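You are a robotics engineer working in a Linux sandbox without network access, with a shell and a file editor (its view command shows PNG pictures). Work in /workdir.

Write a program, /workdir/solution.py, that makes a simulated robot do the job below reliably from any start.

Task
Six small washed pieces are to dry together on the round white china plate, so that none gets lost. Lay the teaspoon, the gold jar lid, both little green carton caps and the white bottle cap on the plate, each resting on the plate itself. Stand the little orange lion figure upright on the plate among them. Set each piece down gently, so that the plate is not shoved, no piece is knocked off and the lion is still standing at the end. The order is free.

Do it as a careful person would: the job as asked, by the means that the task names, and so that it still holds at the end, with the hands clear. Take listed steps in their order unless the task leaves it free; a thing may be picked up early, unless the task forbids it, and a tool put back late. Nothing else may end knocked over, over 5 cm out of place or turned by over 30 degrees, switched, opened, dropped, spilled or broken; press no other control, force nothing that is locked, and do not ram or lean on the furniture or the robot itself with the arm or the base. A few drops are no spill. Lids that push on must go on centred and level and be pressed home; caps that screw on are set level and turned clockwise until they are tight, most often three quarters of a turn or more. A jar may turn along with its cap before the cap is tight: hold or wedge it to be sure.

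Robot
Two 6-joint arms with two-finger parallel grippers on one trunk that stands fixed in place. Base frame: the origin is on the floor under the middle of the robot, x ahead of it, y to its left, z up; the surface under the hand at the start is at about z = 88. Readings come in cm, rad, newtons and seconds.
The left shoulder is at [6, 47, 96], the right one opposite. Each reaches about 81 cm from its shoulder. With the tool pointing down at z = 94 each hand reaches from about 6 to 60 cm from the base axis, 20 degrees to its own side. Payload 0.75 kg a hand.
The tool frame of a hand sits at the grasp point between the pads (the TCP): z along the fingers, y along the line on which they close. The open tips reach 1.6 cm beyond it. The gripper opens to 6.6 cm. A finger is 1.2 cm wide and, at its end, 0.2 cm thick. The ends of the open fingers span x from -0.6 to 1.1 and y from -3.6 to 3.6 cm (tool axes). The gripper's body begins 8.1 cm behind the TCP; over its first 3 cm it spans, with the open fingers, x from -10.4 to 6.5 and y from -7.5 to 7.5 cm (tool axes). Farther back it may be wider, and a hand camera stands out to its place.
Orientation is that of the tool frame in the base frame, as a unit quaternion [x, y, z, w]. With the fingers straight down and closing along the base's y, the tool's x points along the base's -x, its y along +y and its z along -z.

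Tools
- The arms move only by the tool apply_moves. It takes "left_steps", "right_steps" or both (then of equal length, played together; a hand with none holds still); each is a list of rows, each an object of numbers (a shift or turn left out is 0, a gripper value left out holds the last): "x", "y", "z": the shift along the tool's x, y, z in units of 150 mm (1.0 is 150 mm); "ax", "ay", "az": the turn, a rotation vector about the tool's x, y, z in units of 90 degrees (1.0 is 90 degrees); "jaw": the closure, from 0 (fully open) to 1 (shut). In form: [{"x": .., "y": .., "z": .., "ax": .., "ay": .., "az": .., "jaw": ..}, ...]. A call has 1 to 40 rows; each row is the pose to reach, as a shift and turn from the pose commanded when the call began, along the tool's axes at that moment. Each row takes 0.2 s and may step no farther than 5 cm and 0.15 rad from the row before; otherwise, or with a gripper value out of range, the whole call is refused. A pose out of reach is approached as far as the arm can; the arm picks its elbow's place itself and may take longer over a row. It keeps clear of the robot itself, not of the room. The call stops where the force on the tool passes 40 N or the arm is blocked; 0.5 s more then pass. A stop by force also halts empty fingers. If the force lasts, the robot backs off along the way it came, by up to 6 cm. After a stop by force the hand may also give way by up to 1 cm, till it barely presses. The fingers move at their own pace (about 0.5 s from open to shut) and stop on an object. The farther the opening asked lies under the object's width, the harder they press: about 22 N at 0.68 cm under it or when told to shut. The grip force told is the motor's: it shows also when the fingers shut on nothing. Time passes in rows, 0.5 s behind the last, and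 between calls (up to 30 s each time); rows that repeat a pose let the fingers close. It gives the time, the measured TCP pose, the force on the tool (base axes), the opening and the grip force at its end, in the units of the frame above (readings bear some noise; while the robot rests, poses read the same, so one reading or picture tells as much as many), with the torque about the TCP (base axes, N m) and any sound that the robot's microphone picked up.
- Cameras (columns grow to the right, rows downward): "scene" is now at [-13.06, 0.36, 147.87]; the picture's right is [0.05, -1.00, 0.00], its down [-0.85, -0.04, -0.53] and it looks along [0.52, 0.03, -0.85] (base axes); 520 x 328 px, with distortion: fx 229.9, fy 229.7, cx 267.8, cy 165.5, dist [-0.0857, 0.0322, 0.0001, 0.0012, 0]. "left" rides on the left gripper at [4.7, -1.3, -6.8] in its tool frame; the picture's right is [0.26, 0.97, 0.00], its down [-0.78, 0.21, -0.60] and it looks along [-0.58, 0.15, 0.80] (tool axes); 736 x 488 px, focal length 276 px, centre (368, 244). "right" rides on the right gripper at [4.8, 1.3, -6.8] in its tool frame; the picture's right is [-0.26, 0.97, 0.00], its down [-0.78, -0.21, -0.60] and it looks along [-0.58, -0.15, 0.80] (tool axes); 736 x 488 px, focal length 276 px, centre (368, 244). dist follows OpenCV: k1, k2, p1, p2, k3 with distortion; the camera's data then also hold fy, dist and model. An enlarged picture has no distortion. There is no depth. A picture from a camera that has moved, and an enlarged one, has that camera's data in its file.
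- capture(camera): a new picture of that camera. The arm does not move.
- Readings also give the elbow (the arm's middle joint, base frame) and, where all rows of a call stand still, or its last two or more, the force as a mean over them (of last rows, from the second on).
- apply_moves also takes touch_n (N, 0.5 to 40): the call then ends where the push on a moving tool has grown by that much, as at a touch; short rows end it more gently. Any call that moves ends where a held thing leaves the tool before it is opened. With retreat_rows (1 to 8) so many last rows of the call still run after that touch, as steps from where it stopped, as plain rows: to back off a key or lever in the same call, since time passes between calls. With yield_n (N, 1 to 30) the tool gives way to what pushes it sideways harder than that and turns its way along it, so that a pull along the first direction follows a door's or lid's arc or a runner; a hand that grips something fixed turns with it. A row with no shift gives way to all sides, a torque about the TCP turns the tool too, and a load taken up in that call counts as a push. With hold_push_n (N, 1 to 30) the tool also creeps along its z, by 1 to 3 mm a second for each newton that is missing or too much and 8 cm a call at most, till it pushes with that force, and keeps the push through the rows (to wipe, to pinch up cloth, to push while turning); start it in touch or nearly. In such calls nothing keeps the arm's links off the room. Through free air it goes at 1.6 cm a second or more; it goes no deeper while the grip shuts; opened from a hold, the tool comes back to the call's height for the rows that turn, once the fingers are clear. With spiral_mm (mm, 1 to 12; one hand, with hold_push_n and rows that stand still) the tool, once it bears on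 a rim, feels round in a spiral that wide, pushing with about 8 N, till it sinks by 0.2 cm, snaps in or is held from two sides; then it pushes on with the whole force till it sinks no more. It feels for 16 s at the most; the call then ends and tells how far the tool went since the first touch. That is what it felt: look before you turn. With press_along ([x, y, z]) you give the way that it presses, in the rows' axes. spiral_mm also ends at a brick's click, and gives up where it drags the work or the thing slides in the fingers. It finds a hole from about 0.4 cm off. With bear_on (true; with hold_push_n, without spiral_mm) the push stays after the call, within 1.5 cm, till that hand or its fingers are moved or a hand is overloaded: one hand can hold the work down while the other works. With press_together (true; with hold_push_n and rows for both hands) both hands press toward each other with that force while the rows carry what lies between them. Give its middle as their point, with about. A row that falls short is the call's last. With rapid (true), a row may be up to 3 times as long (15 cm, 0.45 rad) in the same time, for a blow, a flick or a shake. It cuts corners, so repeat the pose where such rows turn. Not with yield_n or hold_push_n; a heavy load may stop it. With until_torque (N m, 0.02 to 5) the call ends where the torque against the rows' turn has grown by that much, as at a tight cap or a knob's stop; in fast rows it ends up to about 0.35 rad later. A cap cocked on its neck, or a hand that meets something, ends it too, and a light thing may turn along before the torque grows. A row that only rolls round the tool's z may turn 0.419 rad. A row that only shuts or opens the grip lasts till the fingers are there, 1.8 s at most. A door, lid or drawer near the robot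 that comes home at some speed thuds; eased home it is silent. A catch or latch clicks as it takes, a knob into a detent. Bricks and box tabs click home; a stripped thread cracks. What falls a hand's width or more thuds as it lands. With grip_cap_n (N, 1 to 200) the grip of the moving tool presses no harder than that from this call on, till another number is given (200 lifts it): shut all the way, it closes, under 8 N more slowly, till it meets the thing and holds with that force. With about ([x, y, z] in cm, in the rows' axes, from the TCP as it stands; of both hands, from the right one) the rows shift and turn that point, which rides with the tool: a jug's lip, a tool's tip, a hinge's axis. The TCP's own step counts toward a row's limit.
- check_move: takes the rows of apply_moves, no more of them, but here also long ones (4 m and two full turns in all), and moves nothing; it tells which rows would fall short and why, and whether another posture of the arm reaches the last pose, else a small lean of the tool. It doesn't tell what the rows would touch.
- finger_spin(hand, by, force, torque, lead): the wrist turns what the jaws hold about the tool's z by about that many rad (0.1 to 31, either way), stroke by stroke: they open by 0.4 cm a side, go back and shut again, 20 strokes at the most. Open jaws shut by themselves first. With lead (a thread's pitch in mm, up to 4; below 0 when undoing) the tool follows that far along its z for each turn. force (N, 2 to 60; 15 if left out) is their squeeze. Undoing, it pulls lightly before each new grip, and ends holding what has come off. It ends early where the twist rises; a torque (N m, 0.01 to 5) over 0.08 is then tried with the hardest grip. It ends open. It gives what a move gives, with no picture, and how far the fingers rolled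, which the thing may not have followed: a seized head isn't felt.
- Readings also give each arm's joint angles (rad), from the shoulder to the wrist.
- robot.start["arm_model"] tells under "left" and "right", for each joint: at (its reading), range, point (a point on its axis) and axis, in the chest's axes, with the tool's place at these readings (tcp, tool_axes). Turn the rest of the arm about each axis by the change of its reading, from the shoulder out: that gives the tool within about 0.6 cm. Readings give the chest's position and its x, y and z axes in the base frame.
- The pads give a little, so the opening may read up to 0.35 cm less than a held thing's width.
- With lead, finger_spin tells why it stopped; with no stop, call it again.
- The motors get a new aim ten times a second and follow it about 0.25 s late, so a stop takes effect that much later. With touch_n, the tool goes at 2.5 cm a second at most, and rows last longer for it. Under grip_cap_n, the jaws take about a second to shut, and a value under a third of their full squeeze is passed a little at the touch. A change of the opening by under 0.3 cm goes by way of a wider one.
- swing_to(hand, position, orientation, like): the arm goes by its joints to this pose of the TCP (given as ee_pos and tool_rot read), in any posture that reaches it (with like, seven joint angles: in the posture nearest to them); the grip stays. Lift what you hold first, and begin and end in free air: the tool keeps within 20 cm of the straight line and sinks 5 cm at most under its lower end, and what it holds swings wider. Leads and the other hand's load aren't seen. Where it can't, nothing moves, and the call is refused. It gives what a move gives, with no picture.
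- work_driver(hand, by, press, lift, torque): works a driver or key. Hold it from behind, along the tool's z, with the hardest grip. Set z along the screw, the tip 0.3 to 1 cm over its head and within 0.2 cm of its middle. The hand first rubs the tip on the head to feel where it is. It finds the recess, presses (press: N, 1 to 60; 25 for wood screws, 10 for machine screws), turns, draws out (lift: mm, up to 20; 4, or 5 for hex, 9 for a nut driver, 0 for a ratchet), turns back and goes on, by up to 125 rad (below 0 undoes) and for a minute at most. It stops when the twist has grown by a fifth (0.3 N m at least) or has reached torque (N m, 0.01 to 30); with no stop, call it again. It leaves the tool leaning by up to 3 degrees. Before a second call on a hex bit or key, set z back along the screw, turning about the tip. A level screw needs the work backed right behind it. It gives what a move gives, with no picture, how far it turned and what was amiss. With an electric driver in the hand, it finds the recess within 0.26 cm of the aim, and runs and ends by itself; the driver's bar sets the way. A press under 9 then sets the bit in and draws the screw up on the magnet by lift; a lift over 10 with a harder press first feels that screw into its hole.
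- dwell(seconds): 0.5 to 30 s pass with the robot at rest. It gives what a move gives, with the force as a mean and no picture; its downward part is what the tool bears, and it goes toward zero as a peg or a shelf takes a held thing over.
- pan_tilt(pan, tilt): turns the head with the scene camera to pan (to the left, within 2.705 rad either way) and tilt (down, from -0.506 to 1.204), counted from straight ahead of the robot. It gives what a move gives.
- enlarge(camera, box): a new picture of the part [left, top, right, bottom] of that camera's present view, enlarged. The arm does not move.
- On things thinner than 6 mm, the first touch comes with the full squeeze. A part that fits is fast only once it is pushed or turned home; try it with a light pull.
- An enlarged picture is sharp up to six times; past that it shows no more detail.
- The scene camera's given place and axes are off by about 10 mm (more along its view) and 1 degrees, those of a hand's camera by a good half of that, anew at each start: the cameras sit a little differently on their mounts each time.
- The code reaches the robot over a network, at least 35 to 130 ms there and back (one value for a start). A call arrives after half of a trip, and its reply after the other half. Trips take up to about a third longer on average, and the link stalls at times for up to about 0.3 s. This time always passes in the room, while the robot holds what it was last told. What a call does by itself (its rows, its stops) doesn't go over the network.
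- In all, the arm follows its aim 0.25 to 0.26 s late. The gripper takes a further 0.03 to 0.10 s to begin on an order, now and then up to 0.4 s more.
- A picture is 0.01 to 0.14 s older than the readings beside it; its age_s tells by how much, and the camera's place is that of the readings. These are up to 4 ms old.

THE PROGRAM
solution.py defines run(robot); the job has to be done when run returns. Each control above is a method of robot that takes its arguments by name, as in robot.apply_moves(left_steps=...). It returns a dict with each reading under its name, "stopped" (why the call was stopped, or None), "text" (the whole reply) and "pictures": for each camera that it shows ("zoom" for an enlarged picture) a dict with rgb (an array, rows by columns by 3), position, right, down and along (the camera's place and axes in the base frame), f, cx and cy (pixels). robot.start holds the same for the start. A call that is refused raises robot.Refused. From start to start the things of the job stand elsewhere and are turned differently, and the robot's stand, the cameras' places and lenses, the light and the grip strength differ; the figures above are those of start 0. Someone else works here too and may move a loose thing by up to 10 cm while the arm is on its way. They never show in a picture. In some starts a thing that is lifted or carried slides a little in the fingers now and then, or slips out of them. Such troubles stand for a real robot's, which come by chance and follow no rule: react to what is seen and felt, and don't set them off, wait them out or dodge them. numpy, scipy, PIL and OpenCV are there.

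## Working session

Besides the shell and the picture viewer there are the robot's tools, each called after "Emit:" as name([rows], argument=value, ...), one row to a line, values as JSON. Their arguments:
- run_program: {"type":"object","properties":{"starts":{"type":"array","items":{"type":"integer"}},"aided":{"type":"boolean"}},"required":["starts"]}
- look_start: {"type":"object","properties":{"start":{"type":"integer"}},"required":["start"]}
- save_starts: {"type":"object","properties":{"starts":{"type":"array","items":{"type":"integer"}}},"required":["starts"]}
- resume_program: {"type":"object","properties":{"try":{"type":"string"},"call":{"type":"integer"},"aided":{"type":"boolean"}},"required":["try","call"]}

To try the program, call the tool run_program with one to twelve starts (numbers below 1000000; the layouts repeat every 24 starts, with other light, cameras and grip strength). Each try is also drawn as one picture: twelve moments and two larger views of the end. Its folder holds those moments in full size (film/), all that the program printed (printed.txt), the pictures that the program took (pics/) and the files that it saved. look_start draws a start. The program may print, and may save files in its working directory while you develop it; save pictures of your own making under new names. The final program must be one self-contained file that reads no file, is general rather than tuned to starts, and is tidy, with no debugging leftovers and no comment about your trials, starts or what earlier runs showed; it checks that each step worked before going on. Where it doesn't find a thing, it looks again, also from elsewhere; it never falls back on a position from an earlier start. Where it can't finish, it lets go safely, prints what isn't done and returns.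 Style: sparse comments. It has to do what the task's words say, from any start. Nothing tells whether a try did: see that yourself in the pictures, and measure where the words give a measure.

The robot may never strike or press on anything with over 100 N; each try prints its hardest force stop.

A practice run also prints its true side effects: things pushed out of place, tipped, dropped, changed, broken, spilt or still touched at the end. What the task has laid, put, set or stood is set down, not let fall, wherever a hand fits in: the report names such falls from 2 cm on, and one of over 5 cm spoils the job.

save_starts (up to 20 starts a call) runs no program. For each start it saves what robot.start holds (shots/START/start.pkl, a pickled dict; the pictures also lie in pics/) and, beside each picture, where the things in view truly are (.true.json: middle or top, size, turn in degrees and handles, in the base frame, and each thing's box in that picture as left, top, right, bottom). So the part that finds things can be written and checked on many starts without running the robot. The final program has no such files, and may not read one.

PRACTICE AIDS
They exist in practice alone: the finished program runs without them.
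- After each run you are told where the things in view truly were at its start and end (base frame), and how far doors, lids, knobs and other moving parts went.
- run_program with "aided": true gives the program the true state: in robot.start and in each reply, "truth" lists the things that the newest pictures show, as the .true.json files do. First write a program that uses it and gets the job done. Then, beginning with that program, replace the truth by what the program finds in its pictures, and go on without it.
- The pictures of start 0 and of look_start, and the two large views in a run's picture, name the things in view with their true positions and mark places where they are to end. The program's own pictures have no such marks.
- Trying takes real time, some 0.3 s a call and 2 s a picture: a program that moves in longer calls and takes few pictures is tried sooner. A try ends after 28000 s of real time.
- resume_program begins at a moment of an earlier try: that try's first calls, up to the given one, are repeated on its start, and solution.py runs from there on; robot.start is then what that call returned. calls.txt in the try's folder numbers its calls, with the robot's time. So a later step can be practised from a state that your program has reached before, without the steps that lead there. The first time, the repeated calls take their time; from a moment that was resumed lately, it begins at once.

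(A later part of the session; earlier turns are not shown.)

View /tmp/a.png

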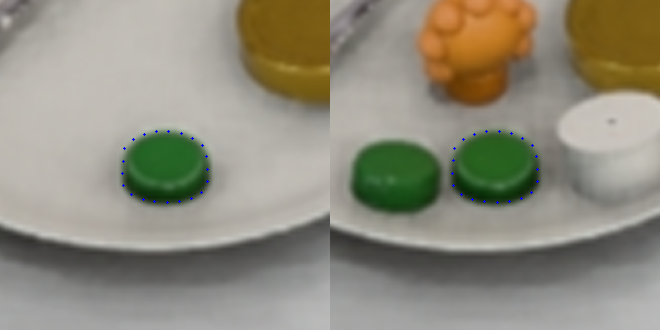

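```bash
cd /workdir; ls; wc -l src/*.py; cat src/a_geom.py src/b_cam.py src/c_things.py
```

```text
dev
m1.png
m2.png
m_hand.png
m_scene.png
pics
runs
shots
show_truth.py
solution.py
src
src_v1
src_v2
src_v3
src_v4
start0
   93 src/a_geom.py
  212 src/b_cam.py
  175 src/c_things.py
  288 src/d_find.py
   78 src/e_cal.py
  179 src/f_arm.py
   84 src/g_scene.py
  351 src/h_plan.py
  319 src/i_job.py
 1779 total
"""Lay five small pieces on a plate and stand a lion figure among them.

The head camera surveys the counter, each arm is calibrated against what lies there, and the
hand cameras guide every grasp and every set-down. Lengths are in cm, angles in rad.
"""
import itertools
from dataclasses import dataclass, field, replace
from functools import lru_cache

import cv2
import numpy as np
from scipy.optimize import least_squares
from scipy.spatial.transform import Rotation

COUNTER = 88.0
UP = np.array([0.0, 0.0, 1.0])
DOWN = np.diag([-1.0, 1.0, -1.0])
JOINTS = [0, 1, 3, 4, 5, 6]


def rot(v):
    return cv2.Rodrigues(np.asarray(v, float))[0]


def rotvec(R):
    return Rotation.from_matrix(R).as_rotvec()


def tool(heading, lean=0.0, roll=0.0):
    """Fingers down, closing across `heading`, their tips swung towards it by `lean` and left by `roll`."""
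    return rot(heading * UP) @ rot([0, -lean, 0]) @ rot([roll, 0, 0]) @ DOWN


def wrap(angle):
    return (angle + np.pi) % (2 * np.pi) - np.pi


def bearing(v):
    return np.arctan2(v[1], v[0])


def flat(angle):
    return np.array([np.cos(angle), np.sin(angle), 0.0])


def apart(a, b):
    return np.hypot(a[0] - b[0], a[1] - b[1])


def box(x, y, z, n):
    """A grid of points over three spans."""
    return np.array(list(itertools.product(*(np.linspace(*span, k) for span, k in zip((x, y, z), n)))))


def lathe(profile, n=48):
    """Rings of points, one for each radius and height."""
    a = np.linspace(0, 2 * np.pi, n, endpoint=False)
    return np.vstack([np.c_[r * np.cos(a), r * np.sin(a), np.full(n, z)] for r, z in profile])


class Chain:
    """Kinematics of one arm."""

    def __init__(self, model, chest):
        self.at = np.array(model["at"])[JOINTS]
        self.range = np.array(model["range"])[JOINTS]
        self.points = np.array(model["point"])[JOINTS] + chest
        axes = np.array(model["axis"])[JOINTS]
        self.axes = axes / np.linalg.norm(axes, axis=1, keepdims=True)
        self.tcp = np.array(model["tcp"]) + chest
        self.frame = Rotation.from_matrix(np.array(model["tool_axes"]).T).as_matrix()
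        self.shoulder = self.points[1]

    def forward(self, q):
        """Tool position and frame, and each joint's axis and a point on it."""
        R, t, axes, points = np.eye(3), np.zeros(3), [], []
        for axis, point, turn in zip(self.axes, self.points, q - self.at):
            axes.append(R @ axis)
            points.append(R @ point + t)
            Q = rot(axis * turn)
            t, R = t + R @ (point - Q @ point), R @ Q
        return R @ self.tcp + t, R @ self.frame, np.array(axes), np.array(points)

    def inverse(self, p, R, q):
        """Joint angles near q for a tool pose, or None."""
        for _ in range(25):
            p0, R0, axes, points = self.forward(q)
            error = np.r_[p - p0, rotvec(R @ R0.T)]
            if np.abs(error).max() < 1e-5:
                return q
            step = np.linalg.lstsq(np.c_[np.cross(axes, p0 - points), axes].T, error, rcond=1e-5)[0]
            q = q + step * min(1.0, 0.4 / np.abs(step).max())
        return None


def mix(*weights):
    return lambda rgb: rgb @ np.float32(weights)


BRIGHT, DARK, EITHER = mix(1 / 3, 1 / 3, 1 / 3), mix(-1 / 3, -1 / 3, -1 / 3), mix(1 / 3, 1 / 3, 1 / 3)


def steel(rgb):
    """Polished steel is dark and, unlike a shadow, mirrors the room's warm tones; vivid colours count as ground."""
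    warmth = np.log((rgb[..., 0] + 0.08) / (rgb[..., 1] + 0.08)).clip(-0.03, 0.12)
    value = np.minimum(3.5 * warmth + 0.42 * (0.9 - rgb.mean(2)), 0.37)
    vivid = cv2.dilate(np.clip((np.ptp(rgb, axis=2) - 0.25) / 0.1, 0, 1), np.ones((5, 5), np.uint8))
    return cv2.morphologyEx(value * (1 - vivid), cv2.MORPH_CLOSE, np.ones((3, 3), np.uint8))


def camera_frame(picture):
    axes = np.stack([picture["right"], picture["down"], picture["along"]], 1)
    return np.array(picture["position"], float), Rotation.from_matrix(axes).as_matrix()


class HeadEye:
    """The head camera; x is the turn and the shift of its mount."""
    spread = np.array([0.015] * 3 + [1.0] * 3)

    def __init__(self):
        self.x = np.zeros(6)

    def place(self, shot):
        C, R = shot.given
        return C + R @ self.x[3:], R @ rot(self.x[:3])

    def slopes(self, shot, X, g):
        """How residuals with gradient g at the points X change with x."""
        return -np.c_[np.cross(X - shot.C, g) @ shot.R, g @ shot.R]


class HandEye:
    """A hand camera and the true geometry of its arm; x is the turn and the shift of the
    mount, the offset of each joint, its give under gravity, and the shift of the arm's base."""
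    spread = np.array([0.012] * 3 + [0.6, 0.6, 1.0] + [0.02] * 3 + [0.07] * 3 + [0.01] * 6 + [0.15] * 3)

    def __init__(self, chain):
        self.chain, self.x = chain, np.zeros(21)
        self.offset = self.bias = self.frame = None

    def learn_mount(self, views):
        """The nominal mount, from pairs of joint readings and pictures."""
        tools = [self.chain.forward(q)[:2] for q, _ in views]
        cameras = [camera_frame(picture) for _, picture in views]
        fit = np.linalg.lstsq(np.vstack([np.c_[R, np.eye(3)] for _, R in tools]),
                              np.hstack([c[0] - t[0] for c, t in zip(cameras, tools)]), rcond=None)[0]
        self.offset, self.bias = fit[:3], fit[3:]
        self.frame = Rotation.from_matrix([t[1].T @ c[1] for c, t in zip(cameras, tools)]).mean().as_matrix()

    def shot(self, picture, q, gap):
        """The picture's own place is steadier than the joint readings, so they are taken from it."""
        C, Rc = camera_frame(picture)
        R = Rc @ self.frame.T
        return Shot(picture, self, self.chain.inverse(C - self.bias - R @ self.offset, R, q), gap)

    def load(self, q):
        p, R, axes, points = self.chain.forward(q)
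        return np.cross(axes, p - 11 * R[:, 2] - points)[:, 2] / [1, 50, 30, 10, 10, 10]

    def bend(self, q):
        return self.x[6:12] + self.x[12:18] * self.load(q)

    def tool(self, q):
        p, R = self.chain.forward(q + self.bend(q))[:2]
        return p + self.x[18:], R

    def joints(self, p, R, near):
        q = self.chain.inverse(p - self.x[18:], R, near)
        return None if q is None else q - self.bend(q - self.bend(q))

    def place(self, shot):
        p, R = shot.hand = self.tool(shot.q)
        return p + R @ (self.offset + self.frame @ self.x[3:6]), R @ self.frame @ rot(self.x[:3])

    def slopes(self, shot, X, g):
        axes, points = self.chain.forward(shot.q + self.bend(shot.q))[2:]
        joints = np.cross(X, g) @ axes.T - g @ np.cross(axes, points).T
        return -np.c_[np.cross(X - shot.C, g) @ shot.R, g @ shot.R, joints, joints * self.load(shot.q), g]


def finger(side, gap, top):
    """Corners of one finger in the tool frame, from its tip back to z = top."""
    return np.array([[x, side * (gap / 2 + y), 1.6 - back] for back in (0.0, 1.6 - top)
                     for x in (-0.41 - 0.154 * back, 0.70 + 0.209 * back)
                     for y in (0.1, 0.24 + 0.408 * back)])


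class Shot:
    """A white-balanced picture together with the camera's corrected place."""

    def __init__(self, picture, eye, q=None, gap=None):
        rgb = cv2.GaussianBlur(np.asarray(picture["rgb"], np.float32), (0, 0), 0.6)
        pixels = rgb[::4, ::4].reshape(-1, 3)
        low = pixels.min(1)
        self.rgb = rgb / np.median(pixels[low >= np.percentile(low, 70)], 0).clip(20)
        self.size, self.layers = np.array(rgb.shape[1::-1]), {}
        self.f, self.centre = picture["f"], np.array([picture["cx"], picture["cy"]]) - 0.5
        self.eye, self.q, self.gap, self.given = eye, q, gap, camera_frame(picture)
        self.update()
        self.mask_fingers()

    def update(self):
        self.C, self.R = self.eye.place(self)
        self.sightings = {}

    def layer(self, channel):
        if channel not in self.layers:
            self.layers[channel] = channel(self.rgb)
        return self.layers[channel]

    def fingers(self, top):
        p, R = self.hand
        return [p + finger(side, self.gap, top) @ R.T for side in (-1, 1)]

    def mask_fingers(self):
        hidden = np.zeros(self.rgb.shape[:2], np.uint8)
        for corners in self.fingers(-6.0) if self.q is not None else []:
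            hull = cv2.convexHull(self.project(corners).astype(np.int32))
            cv2.fillConvexPoly(hidden, hull, 1)
        self.hidden = cv2.dilate(hidden, np.ones((7, 7), np.uint8))

    def depth(self, X):
        return (X - self.C) @ self.R[:, 2]

    def project(self, X):
        d = (X - self.C) @ self.R
        return self.centre + self.f * d[..., :2] / np.maximum(d[..., 2:], 0.3)

    def ground(self, uv, z):
        ray = self.R @ np.r_[(uv - self.centre) / self.f, 1.0]
        return self.C + ray * (z - self.C[2]) / min(ray[2], -1e-3)

    def sample(self, image, uv, outside=0.0):
        uv = uv.astype(np.float32)
        return cv2.remap(image, uv[..., 0], uv[..., 1], cv2.INTER_LINEAR, borderValue=outside)

    def shows(self, uv):
        return self.sample(self.hidden, uv, 1) == 0

    def top_view(self, area, z, step, channel=None):
        """The picture laid on the plane at z: pixels, where they are valid, and their places."""
        x, y = np.meshgrid(*(np.arange(low, high, step) for low, high in zip(*area)))
        X = np.dstack([x, y, np.full_like(x, z)])
        uv = self.project(X)
        image = self.layer(channel) if channel else self.rgb
        return self.sample(image, uv), self.shows(uv) & (self.depth(X) > 1), X

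    def outline(self, parts):
        """Points along the silhouette of convex parts, and its outward normals in the picture."""
        points, normals, hulls = [], [], []
        for part in parts:
            part = part[self.depth(part) > 1.0]
            if len(part) < 4:
                continue
            uv = self.project(part)
            ring = cv2.convexHull(uv.astype(np.float32), returnPoints=False).ravel()
            side = np.roll(uv[ring], -1, 0) - uv[ring]
            length = np.linalg.norm(side, axis=1) + 1e-9
            stretch = length * self.depth(part[ring] + part[np.roll(ring, -1)] - self.C)
            ends = np.cumsum(stretch)
            along = np.linspace(0, ends[-1], int(np.clip(length.sum() / 3, 12, 160)), endpoint=False)
            i = np.searchsorted(ends, along)
            share = ((ends[i] - along) / stretch[i])[:, None]
            points.append(share * part[ring][i] + (1 - share) * part[np.roll(ring, -1)][i])
            normal = side[:, ::-1] * [1, -1] / length[:, None]
            normals.append(normal[i])
            hulls.append((normal, (normal * uv[ring]).sum(1)))
        if not points:
            return np.zeros((0, 3)), np.zeros((0, 2))
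        owner = np.repeat(np.arange(len(points)), [len(p) for p in points])
        points, normals = np.vstack(points), np.vstack(normals)
        uv, keep = self.project(points), np.ones(len(points), bool)
        for k, (normal, offset) in enumerate(hulls):
            keep &= (owner == k) | ((uv @ normal.T - offset).max(1) > 0.5)
        return points[keep], normals[keep]

    def edges(self, X, normals, channel, span, least=0.03, masked=True):
        """Search along the normals for the steepest drop of a colour channel.
        Gives the points with an edge, its pixel and normal, and how many points were in view."""
        if not len(X):
            return X, normals, normals, 0
        steps = np.arange(-span - 1, span + 1.1, 0.5)
        uv = self.project(X)
        line = uv[:, None] + steps[:, None] * normals[:, None]
        seen = ((line > 0) & (line < self.size - 1)).all((1, 2))
        if masked:
            seen &= self.shows(uv[:, None] + np.array([-2, 0, 2])[:, None] * normals[:, None]).all(1)
        value = self.sample(self.layer(channel), line)
        drop = value[:, :-3] - value[:, 3:]
        if channel is EITHER:
            drop = np.maximum(drop, -0.6 * drop)
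        if masked:
            drop *= self.shows(line)[:, :-3] & self.shows(line)[:, 3:]
        j = drop.argmax(1)
        i = np.flatnonzero(seen & (j > 0) & (j < drop.shape[1] - 1) & (drop.max(1) > least))
        a, b, c = (drop[i, j[i] + k] for k in (-1, 0, 1))
        shift = steps[j[i]] + 0.75 + 0.25 * (a - c) / (a - 2 * b + c - 1e-9)
        return X[i], uv[i] + shift[:, None] * normals[i], normals[i], int(seen.sum())

    def misfit(self, X, pixels, normals):
        """Distances of projected points from their edges, and the gradient by the points."""
        d = (X - self.C) @ self.R
        across = (normals * d[:, :2]).sum(1) / d[:, 2]
        g = np.c_[normals, -across] * (self.f / d[:, 2:]) @ self.R.T
        return ((self.project(X) - pixels) * normals).sum(1), g


@dataclass(eq=False)
class Kind:
    """A sort of thing. Its outline is that of the convex `parts` and shows in the colour `channel`;
    `discs` (offset along x, radius) cover its footprint; `body` holds points on its outside.
    It is gripped at one of `grips`, where it is `width` wide, with the tips `depth` beyond that point."""
    name: str
    height: float
    discs: list
    parts: list = None
    channel: object = BRIGHT
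    hues: tuple = None
    body: np.ndarray = None
    grips: list = None
    width: float = 0.0
    depth: float = 0.0


def ball(radii, centre, n=160):
    k = np.arange(n) + 0.5
    z = 1 - 2 * k / n
    r = np.sqrt(1 - z * z)
    return np.c_[r * np.cos(2.4 * k), r * np.sin(2.4 * k), z] * radii + centre


def lion_parts():
    mane = [ball(0.57, [1.42 * np.sin(t), 0.32, 2.28 + 1.43 * np.cos(t)])
            for t in np.linspace(-2.09, 2.09, 7)]
    return [lathe([(1.0, 0), (1.0, 1.5)]), ball([1.62, 1.27, 1.56], [0, 0, 2.33], 400)] + mane


SPOON_PROFILE = np.array([(-7.0, 0.32, 0.13), (-6.3, 0.46, 0.2), (-4.7, 0.3, 0.3), (-2.0, 0.22, 0.83),
                          (1.1, 0.15, 1.33), (2.4, 0.17, 1.33), (3.3, 1.0, 0.8), (4.5, 1.3, 0.8), (6.3, 0.9, 0.8)])
SPOON_BALANCE = 1.5


def spoon_line(x):
    """Points on the spoon's middle line, and its half width there."""
    width, z = (np.interp(x, SPOON_PROFILE[:, 0], SPOON_PROFILE[:, k]) for k in (1, 2))
    return np.c_[x, 0 * x, z], width


def spoon_parts():
    sections = [box((x, x), (-w, w), (z - 0.07, z + 0.07), (1, 2, 2)) for x, w, z in SPOON_PROFILE[:6]]
    bowl = lathe([(1.0, 1.05), (0.5, 0.35), (0.1, 0.0)], 32)
    bowl[:, 1:] *= 1 - 0.1 * bowl[:, :1]
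    bowl = bowl * [2.3, 1.37, 1] + [4.75, 0, 0]
    return [np.vstack(pair) for pair in zip(sections, sections[1:])] + [bowl]


PLATE = Kind("plate", 2.0, [(0, 10.0)], [lathe([(9.97, 1.93), (9.97, 1.98)], 72)])
ROLL = Kind("kitchen roll", 23.0, [(0, 5.7)])
BOTTLE = Kind("spray bottle", 27.0, [(-2.7, 3.4), (0, 3.4), (2.7, 3.4)])
TAP = Kind("tap", 30.0, [(-8, 5.0), (0, 5.0), (8, 5.0)])
GOLD = Kind("gold jar lid", 1.4, [(0, 3.05)], [lathe([(2.96, 0), (2.92, 1.27), (2.72, 1.35)])],
            channel=mix(0.7, 0.7, -1.4), hues=(36.5, 62), body=lathe([(3.0, 0), (3.0, 1.4), (0, 0)], 20),
            grips=[(0, 0, 0.85)], width=6.0, depth=0.6)
GREEN = Kind("green carton cap", 1.1, [(0, 1.35)], [lathe([(1.3, 0), (1.26, 0.92), (1.09, 1.07)])],
             channel=mix(-1, 2, -1), hues=(85, 165), body=lathe([(1.3, 0), (1.3, 1.1)], 16),
             grips=[(0, 0, 0.75)], width=2.6, depth=0.5)
WHITE = Kind("white bottle cap", 1.8, [(0, 1.7)], [lathe([(1.69, 1.77)])],
             channel=EITHER, body=lathe([(1.7, 0), (1.7, 1.8)], 16),
             grips=[(0, 0, 1.1)], width=3.4, depth=0.8)
WHITE_SILHOUETTE = replace(WHITE, parts=[lathe([(1.69, 0.05), (1.69, 1.77)])], channel=BRIGHT)
WHITE_HOLLOW = replace(WHITE, parts=[lathe([(1.28, 1.77)])], channel=DARK)
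SPOON = Kind("teaspoon", 1.4, [(x, 0.6) for x in np.arange(-6.4, 3, 1.2)] + [(4.0, 1.45), (5.5, 1.45)],
             spoon_parts(), channel=steel,
             body=np.vstack([spoon_line(np.arange(-7, 2.5, 0.3))[0] - 0.1 * UP, spoon_parts()[-1][::2]]),
             grips=spoon_line(np.array([-0.3, -1.7, 1.2, -3.0]))[0], width=0.5, depth=0.8)
LION = Kind("lion", 4.2, [(0, 1.9)], lion_parts(), channel=mix(1, 0, -1), hues=(14, 36.5),
            body=np.vstack([lathe([(1.0, 0)], 16), ball(1.62, [0, 0, 2.35], 80)]),
            grips=[(0, 0, 2.33)], width=3.4, depth=1.3)
PIECES = {GOLD: 1, SPOON: 1, GREEN: 2, WHITE: 1, LION: 1}


@dataclass(eq=False)
class Thing:
    """A thing with the middle of its foot at `pos`; `score` tells how well it was seen."""
    kind: Kind
    pos: np.ndarray
    R: np.ndarray = field(default_factory=lambda: np.eye(3))
    score: float = 0.0

    def parts(self):
        return [self.pos + part @ self.R.T for part in self.kind.parts]

    def body(self):
        return self.pos + self.kind.body @ self.R.T

    def middle(self):
        return self.pos + self.R[:, 2] * self.kind.height / 2

    def grip(self, k=0):
        return self.pos + self.R @ self.kind.grips[k]

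    def top(self):
        return np.vstack(self.parts())[:, 2].max() if self.kind.parts else self.pos[2] + self.kind.height

    def yaw(self):
        return bearing(self.R[:, 0])

    def tilt(self):
        return np.arccos(min(1.0, self.R[2, 2]))

    def askew(self):
        return self.kind is not SPOON and self.tilt() > 0.45

    def fallen(self):
        return self.kind is LION and self.askew()

    def way(self):
        """The bearing of a long or tilted piece, which is gripped across it; None for a round one."""
        if self.askew():
            return bearing(self.R[:, 2])
        return self.yaw() if self.kind is SPOON else None

    def discs(self):
        """The footprint as rows of x, y and radius."""
        x, r = np.array(self.kind.discs).T
        return np.c_[self.middle()[:2] + x[:, None] * self.R[:2, 0], r + 0.4 * self.fallen()]


def best(things):
    return max(things, key=lambda thing: thing.score)


def gap_between(a, b):
    a, b = a.discs(), b.discs()
    return (np.linalg.norm(a[:, None, :2] - b[:, :2], axis=2) - a[:, 2:] - b[:, 2]).min()


def dish(r):
    """Height of the plate's inside at a distance from its middle."""
    return COUNTER + np.interp(r, [6.3, 10.0], [0.62, 1.97])


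def surface(X, plate):
    """Height of the plate or of the counter under points."""
    r = np.linalg.norm(X[:, :2] - plate.pos[:2], axis=1) if plate else np.full(len(X), np.inf)
    return np.where(r < 10, dish(r), COUNTER)


def over_plate(thing, plate):
    return plate is not None and apart(thing.middle(), plate.pos) < 9.8


def within_plate(thing, plate, margin=0.0):
    discs = thing.discs()
    return (np.linalg.norm(discs[:, :2] - plate.pos[:2], axis=1) + discs[:, 2]).max() < 10.0 - margin


def touching(thing, plate):
    """The thing raised or lowered until it just meets what is under it."""
    X = thing.body()
    leans = thing.kind is SPOON or thing.askew() and not thing.fallen()
    support = plate if leans or over_plate(thing, plate) else None
    return replace(thing, pos=thing.pos + UP * (surface(X, support) - X[:, 2]).max())


def resting(thing, plate):
    """The thing as it comes to rest from level, following the slope of the plate."""
    if thing.askew():
        return touching(thing, plate)
    way, slope = flat(thing.yaw()), 0.0
    if thing.kind is SPOON:
        slopes, (x, _, z) = np.linspace(-0.5, 0.5, 201), SPOON.body.T
        under = surface(thing.pos + SPOON.body @ rot(thing.yaw() * UP).T, plate) - z
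        slope = slopes[(under - np.outer(slopes, x - SPOON_BALANCE)).max(1).argmin()]
    elif over_plate(thing, plate):
        way, r = flat(bearing(thing.pos - plate.pos)), apart(thing.pos, plate.pos)
        foot = 1.0 if thing.kind is LION else thing.kind.width / 2
        slope = (dish(r + foot) - dish(r - foot)) / (2 * foot)
    R = rot(np.arctan(slope) * np.cross(way, UP)) @ rot(thing.yaw() * UP)
    return touching(replace(thing, R=R), plate)
```

```bash
cd /workdir; cat src/d_find.py
```

```text
SEARCH = np.array([[20.0, -50.0], [73.0, 54.0]])
FIXED = 1e-3
SURE = 0.62


def robust_step(rows, residuals, scale, x, spread):
    """One Gauss-Newton step on pixel residuals, with a prior that keeps x within its spread."""
    weight = 0.5 / np.sqrt(1 + (residuals / scale) ** 2)
    A = np.vstack([rows * weight[:, None], np.diag(1 / spread)])
    return -np.linalg.solve(A.T @ A, A.T @ np.r_[residuals * weight, x / spread])


def refit(thing, shots, shift=(2, 2, FIXED), turn=(FIXED,) * 3, spans=(0.6, 0.3, 0.1), axes=np.eye(3)):
    """Shift and turn a thing, by about as much as allowed along the axes, until its outline lies
    on edges that are sought within the spans. Its score is the share of outline that does."""
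    thing, x = replace(thing, score=0.0), np.zeros(6)
    for span in spans:
        found, seen, total = [], 0, 0
        for shot in shots:
            pixels = np.clip(span * shot.f / max(shot.depth(thing.middle()), 5), 2, 30)
            outline = shot.outline(thing.parts())
            X, uv, normals, count = shot.edges(*outline, thing.kind.channel, pixels)
            found.append((shot, (X - thing.pos) @ thing.R, uv, normals, np.full(len(X), pixels / 3)))
            seen, total = seen + count, total + len(outline[0])
        scale = np.hstack([f[4] for f in found])
        if len(scale) < 6:
            return thing
        for _ in range(3):
            rows, residuals, pivot = [], [], thing.middle()
            for shot, own, uv, normals, _ in found:
                X = thing.pos + own @ thing.R.T
                r, g = shot.misfit(X, uv, normals)
                rows.append(np.c_[g @ axes, np.cross(X - pivot, g) @ axes])
                residuals.append(r)
            step = robust_step(np.vstack(rows), np.hstack(residuals), scale, x, np.r_[shift, turn])
            x += step
            Q = rot(axes @ step[3:])
            thing.pos, thing.R = pivot + axes @ step[:3] + Q @ (thing.pos - pivot), Q @ thing.R
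    thing.score = (np.abs(np.hstack(residuals)) < 1.6 * scale).sum() / max(seen, 0.4 * total)
    return thing


def follow(thing, shots, spans=(0.6, 0.3, 0.1), rise=FIXED):
    """Fit a thing anew that may have slid a little on its support."""
    spin = 0.3 if thing.kind in (SPOON, LION) else FIXED
    return refit(thing, shots, (2, 2, rise), (FIXED, FIXED, spin), spans)


def standing_lion(lion, shots):
    return best(follow(replace(lion, R=rot(yaw * UP)), shots) for yaw in np.arange(8) * np.pi / 4)


def lion_pose(lion, shots, plate):
    """The lion standing or fallen, whichever suits the pictures."""
    head = lion.grip()
    standing = standing_lion(resting(Thing(LION, head), plate), shots)
    if standing.score > 0.8:
        return standing
    attitudes = [rot(way * UP) @ rot([0, 1.45, 0]) @ rot(roll * UP)
                 for way in np.arange(12) * np.pi / 6 for roll in np.arange(8) * np.pi / 4]
    rough = [refit(touching(Thing(LION, head - R @ LION.grips[0], R), plate), shots,
                   (2, 2, 0.5), (0.6,) * 3, (1.0, 0.5, 0.25)) for R in attitudes]
    rough.sort(key=lambda t: -t.score)
    return best([standing] + [refit(t, shots, (1, 1, 0.5), (0.4,) * 3, (0.4, 0.2, 0.1, 0.1)) for t in rough[:12]])


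def any_guise(fit, piece, *arguments):
    """The best fit of a piece by any outline that it may show."""
    kinds = (WHITE, WHITE_SILHOUETTE, WHITE_HOLLOW) if piece.kind is WHITE else (piece.kind,)
    return replace(best(fit(replace(piece, kind=kind), *arguments) for kind in kinds), kind=piece.kind)


def piece_pose(piece, shots, plate):
    """A piece that may lie askew or on top of another, seen from two sides."""
    level = resting(replace(piece, R=rot(piece.yaw() * UP)), plate)
    return best(any_guise(refit, guess, shots, (1, 1, 1), (0.3,) * 3, (0.9, 0.5, 0.25, 0.1))
                for guess in (piece, level, replace(level, pos=level.pos + UP)))


def close_pose(piece, shot, spans):
    """A piece under the hand. Little of the spoon shows there, and that tells nothing along its length."""
    if piece.kind is SPOON:
        return refit(piece, [shot], (0.1, 2, FIXED), (FIXED, FIXED, 0.3), spans + (0.3, 0.3), rot(piece.yaw() * UP))
    return any_guise(follow, piece, [shot], spans + (0.22, 0.1), 0.15)


def load_pose(load, shot, axes):
    """A held piece, which may have slid or swung between the pads; y is their closing line."""
    turn = (0.3,) * 3 if load.kind is LION else (0.03, 0.2, FIXED)
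    return refit(load, [shot], (0.5, 0.15, 0.4), turn, (0.8, 0.4, 0.2, 0.1, 0.1), axes)


def coloured(shot, hues):
    hue, saturation, value = cv2.split(cv2.cvtColor(shot.rgb, cv2.COLOR_RGB2HSV))
    mask = (hue > hues[0]) & (hue < hues[1]) & (saturation > 0.52) & (value > 0.12) & (shot.hidden == 0)
    return cv2.morphologyEx(mask.astype(np.uint8), cv2.MORPH_OPEN, np.ones((3, 3), np.uint8))


def blobs(shot, kind):
    """Middles of the patches that have a kind's colour and about its size."""
    for patch in cv2.findContours(coloured(shot, kind.hues), cv2.RETR_EXTERNAL, cv2.CHAIN_APPROX_SIMPLE)[0]:
        moments = cv2.moments(cv2.convexHull(patch))
        uv = np.array([moments["m10"], moments["m01"]]) / moments["m00"]
        pos = shot.ground(uv, COUNTER + kind.height / 2) - UP * kind.height / 2
        if shot.depth(pos) < 100:
            hull = cv2.convexHull(shot.project(pos + np.vstack(kind.parts)).astype(np.float32))
            if 0.3 < moments["m00"] / cv2.contourArea(hull) < 1.8:
                yield uv


def peaks(score, least, count):
    """Rows and columns of the highest local maxima."""
    cells = np.argwhere((score == cv2.dilate(score, np.ones((15, 15), np.uint8))) & (score > least))
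    return sorted(map(tuple, cells), key=lambda cell: -score[cell])[:count]


def ring_score(rgb, valid, radius, blur=0.8):
    """How much each pixel looks like the middle of a bright disc, from -1 to 1."""
    grey = cv2.GaussianBlur(np.log(rgb.mean(2) + 0.05), (0, 0), blur)
    gy, gx = np.gradient(grey)
    gain = cv2.erode(valid.astype(np.float32), np.ones((5, 5), np.uint8)) / (np.hypot(gx, gy) + 0.012)
    y, x = np.mgrid[-int(radius) - 3:int(radius) + 4, -int(radius) - 3:int(radius) + 4]
    r = np.hypot(x, y) + 1e-6
    band = np.exp(-0.5 * ((r - radius) / blur) ** 2)
    band /= band.sum() * r
    return -cv2.filter2D(gx * gain, -1, x * band) - cv2.filter2D(gy * gain, -1, y * band)


def grounded(shot, kind, uv, rise, plate, turn=(0, 0, 0)):
    """The resting thing whose point at `rise` along its axis is seen at a pixel."""
    thing = Thing(kind, shot.ground(uv, COUNTER + 1.0 + rise) - rise * rot(turn)[:, 2], rot(turn))
    for _ in range(3):
        thing = resting(thing, plate)
        point = thing.pos + rise * thing.R[:, 2]
        thing.pos = thing.pos + shot.ground(uv, point[2]) - point
    return thing


def fit_cap(cap, shot, plate):
    """A coloured cap or lid near a guess: flat if that suits, or else leaning on something or on its edge."""
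    level = follow(cap, [shot])
    if level.score > 0.75:
        return level
    uv, rise = shot.project(cap.middle()), cap.kind.height / 2
    tilted = best(refit(grounded(shot, cap.kind, uv, rise, plate, tilt * flat(way)), [shot],
                        (2, 2, FIXED), (0.2,) * 3, (0.9, 0.5, 0.25, 0.1))
                  for tilt in (0.6, 1.5) for way in np.arange(8) * np.pi / 4)
    return tilted if tilted.score > max(level.score + 0.15, 0.7) else level


def plates(shot):
    rgb, valid, places = shot.top_view(SEARCH, COUNTER + 1.95, 0.25)
    for cell in peaks(ring_score(rgb, valid, 39.9, 1.2), 0.12, 2):
        plate = refit(Thing(PLATE, places[cell] - 1.95 * UP), [shot], (2, 2, 2))
        plate.pos = shot.ground(shot.project(plate.pos + 1.95 * UP), COUNTER + 1.95) - 1.95 * UP
        yield plate


def white_caps(shot, plate):
    rgb, valid, places = shot.top_view(SEARCH, COUNTER + 1.9, 0.15)
    upturned = np.minimum(-ring_score(rgb, valid, 8.3), 2 * ring_score(rgb, valid, 12.0))
    score = np.maximum(ring_score(rgb, valid, 11.3), upturned)
    plain = (rgb.min(2) > 0.45) & (rgb.min(2) > 0.75 * rgb.max(2))
    disc = cv2.getStructuringElement(cv2.MORPH_ELLIPSE, (19, 19)).astype(np.float32)
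    score *= cv2.filter2D(plain.astype(np.float32), -1, disc / disc.sum()) > 0.9
    for cell in peaks(score, 0.2, 3):
        cap = any_guise(follow, grounded(shot, WHITE, shot.project(places[cell]), 1.77, plate), [shot], (0.3, 0.1))
        yield replace(cap, score=cap.score * min(1.0, score[cell] / 0.75))


@lru_cache
def spoon_kernels(angle, step):
    """Filters, about the bowl's middle, for a bowl and a stem that stand out from each of their flanks."""
    y, x = np.mgrid[-48:49, -48:49] * step
    u, v = x * np.cos(angle) + y * np.sin(angle), y * np.cos(angle) - x * np.sin(angle)
    oval, stem = np.hypot(u / 2.25, v / 1.4), np.abs(u + 7.0) < 4.4
    parts = ((oval < 0.9, np.abs(oval - 1.5) < 0.15), (stem & (np.abs(v) < 0.3), stem & (np.abs(np.abs(v) - 1.1) < 0.3)))
    return [np.float32(inside / inside.sum() - flank / flank.sum())
            for inside, beside in parts for flank in (beside & (v > 0), beside & (v < 0))]


def spoon_score(spoon, shot, plate):
    """How much of the handle and of the bowl stands out from both its flanks, in a plain surround."""
    x = np.r_[np.arange(-6.6, 2.1, 0.5), np.arange(3.3, 6.3, 0.5)]
    own, w = spoon_line(x)
    X, bowl = spoon.pos + own @ spoon.R.T, x > 3
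    uv, scale = shot.project(X), shot.f / shot.depth(X).clip(1)
    across = (shot.project(X + 0.1 * spoon.R[:, 0]) - uv)[:, ::-1] * [1, -1]
    across /= np.linalg.norm(across, axis=1)[:, None] + 1e-9
    half = np.abs(((shot.project(X + np.outer(w, np.cross(UP, spoon.R[:, 0]))) - uv) * across).sum(1))
    half = np.maximum(half, 0.5 * w * scale)
    beside = half[:, None] + np.outer(scale, [0.35, 0.6, 0.85, 1.1])
    inside = np.outer(np.where(bowl, 0.85 * half, half + 0.15 * scale), np.linspace(-1, 1, 9))
    line = uv[:, None] + np.hstack([-beside, inside, beside])[..., None] * across[:, None]
    value = shot.sample(shot.layer(steel), line)
    core, flank = np.sort(value[:, 4:13], 1), np.maximum(value[:, :4].min(1), value[:, 13:].min(1))
    clear = np.clip((np.where(bowl, core[:, 2], core[:, 7]) - flank - 0.05) / 0.07, 0, 1)
    seen = shot.shows(line).all(1) & (np.ptp(shot.sample(shot.rgb, uv[None])[0], axis=1) < 0.25)
    around = shot.project(spoon.pos + lathe([(1, 0)], 24) * [9, 3.5, 0] @ rot(spoon.yaw() * UP).T)[None]
    murky = (shot.sample(shot.rgb, around).max(2) < 0.5) & shot.shows(around)
    shares = [clear[seen & part].sum() / max((seen & part).sum(), 0.7 * part.sum()) for part in (bowl, ~bowl)]
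    return min(shares) * (murky.mean() < 0.3)


def fit_spoon(spoon, shot, plate):
    """The spoon near a guess: at rest on the counter or the plate if that suits, or else askew."""
    def fit(guess, lean, spans):
        seen = refit(guess, [shot], (2, 2, FIXED), (lean, lean, 0.3), spans, rot(guess.yaw() * UP))
        return replace(seen, score=spoon_score(seen, shot, plate) * min(1.0, 0.4 + seen.score))

    level = spoon
    for spans in ((0.9, 0.5), (0.4, 0.25, 0.22)):
        uv = shot.project(level.pos + 1.1 * level.R[:, 2])
        level = fit(grounded(shot, SPOON, uv, 1.1, plate, level.yaw() * UP), FIXED, spans)
    if level.score > 0.75:
        return level
    askew = fit(spoon, 0.25, (0.9, 0.5, 0.25, 0.22))
    return askew if askew.score > level.score + 0.1 else level


def spoons(shot, plate, step=0.25):
    value, valid, places = shot.top_view(SEARCH, COUNTER + 0.9, step, steel)
    value = np.float32(np.where(valid, value, np.median(value[valid]) if valid.any() else 0))
    angles = np.radians(np.arange(0, 360, 5))
    match = np.array([np.min([cv2.filter2D(value, -1, kernel) for kernel in spoon_kernels(angle, step)], 0)
                      for angle in angles])
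    for cell in peaks(match.max(0), 0.03, 6):
        angle = angles[match[:, cell[0], cell[1]].argmax()]
        uv = shot.project(places[cell] - 4.7 * flat(angle))
        yield fit_spoon(grounded(shot, SPOON, uv, 0.9, plate, angle * UP), shot, plate)


def candidates(shot, kind, plate, avoid):
    if kind is PLATE:
        return list(plates(shot))
    if kind.hues:
        things = [grounded(shot, kind, uv, kind.height / 2, plate) for uv in blobs(shot, kind)]
    else:
        things = (spoons if kind is SPOON else white_caps)(shot, plate)
    things = [t for t in things if (t.pos[:2] > SEARCH[0] + 4).all() and (t.pos[:2] < SEARCH[1] - 4).all()
              and (shot.q is None or shot.depth(t.pos) < 35) and all(gap_between(t, other) > -1.0 for other in avoid)]
    if kind is LION:
        return [lion_pose(t, [shot], plate) for t in things]
    return [fit_cap(t, shot, plate) for t in things] if kind.hues else things


def track(thing, shots, plate):
    """The best sighting of a known thing near its last place. The spoon, which may show faintly,
    earns more trust where it is expected."""
    if thing.kind is not SPOON:
        return best(any_guise(follow, thing, [shot]) for shot in shots)
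    seen = best(fit_spoon(thing, shot, plate) for shot in shots)
    expected = thing.score > SURE and apart(seen.pos, thing.pos) < 1.5
    return replace(seen, score=np.sqrt(seen.score)) if expected else seen


def find(shots, kind, count, known=(), plate=None, avoid=()):
    """The best distinct sightings of a kind; known things that are still in place come first."""
    tracked = [track(thing, shots, plate) for thing in known]
    sure = [t for t in tracked if t.score > 0.75]
    if len(sure) < count or len(sure) > 1 and apart(sure[0].pos, sure[1].pos) < 2.0:
        for shot in shots:
            if kind not in shot.sightings:
                shot.sightings[kind] = candidates(shot, kind, plate, avoid)
            tracked += shot.sightings[kind]
    chosen = []
    for thing in sorted(tracked, key=lambda t: (t not in sure, -t.score)):
        if thing.score > 0.45 and all(apart(thing.middle(), t.middle()) > 2.0 for t in chosen):
            chosen.append(thing)
    return chosen[:count]


def tall_things(shot):
    """The kitchen roll, known by its top and its dark core, the spray bottle, by its label,
    and the tap, by the edge of the sink."""
    rgb, valid, places = shot.top_view(SEARCH + [[15, 0], [8, 0]], COUNTER + ROLL.height, 0.25)
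    score = np.minimum(2 * ring_score(rgb, valid, 22.4, 1.2), -ring_score(rgb, valid, 8.0, 1.2))
    found = [Thing(ROLL, places[cell] - ROLL.height * UP) for cell in peaks(score, 0.25, 1)]
    label = cv2.morphologyEx(coloured(shot, (10, 36.5)), cv2.MORPH_CLOSE, np.ones((7, 7), np.uint8))
    for left, top, width, height, area in cv2.connectedComponentsWithStats(label)[2][1:]:
        foot = shot.ground(np.array([left + width / 2, top + height]), COUNTER + 1.0)
        if area * (shot.depth(foot) / shot.f) ** 2 > 24 and 45 < foot[0] < 73 and abs(foot[1]) < 45:
            found.append(Thing(BOTTLE, np.array([foot[0] + 2.9, foot[1], COUNTER]), rot(np.pi / 2 * UP)))
    rgb, valid, places = shot.top_view([[44, -55], [56, -15]], COUNTER, 0.5)
    sink = np.flatnonzero((np.percentile(rgb.max(2), 90, axis=1) < 0.3) & valid.all(1))
    return found + [Thing(TAP, np.array([57, places[row, 0, 1] - 17, COUNTER])) for row in sink[-1:]]
```

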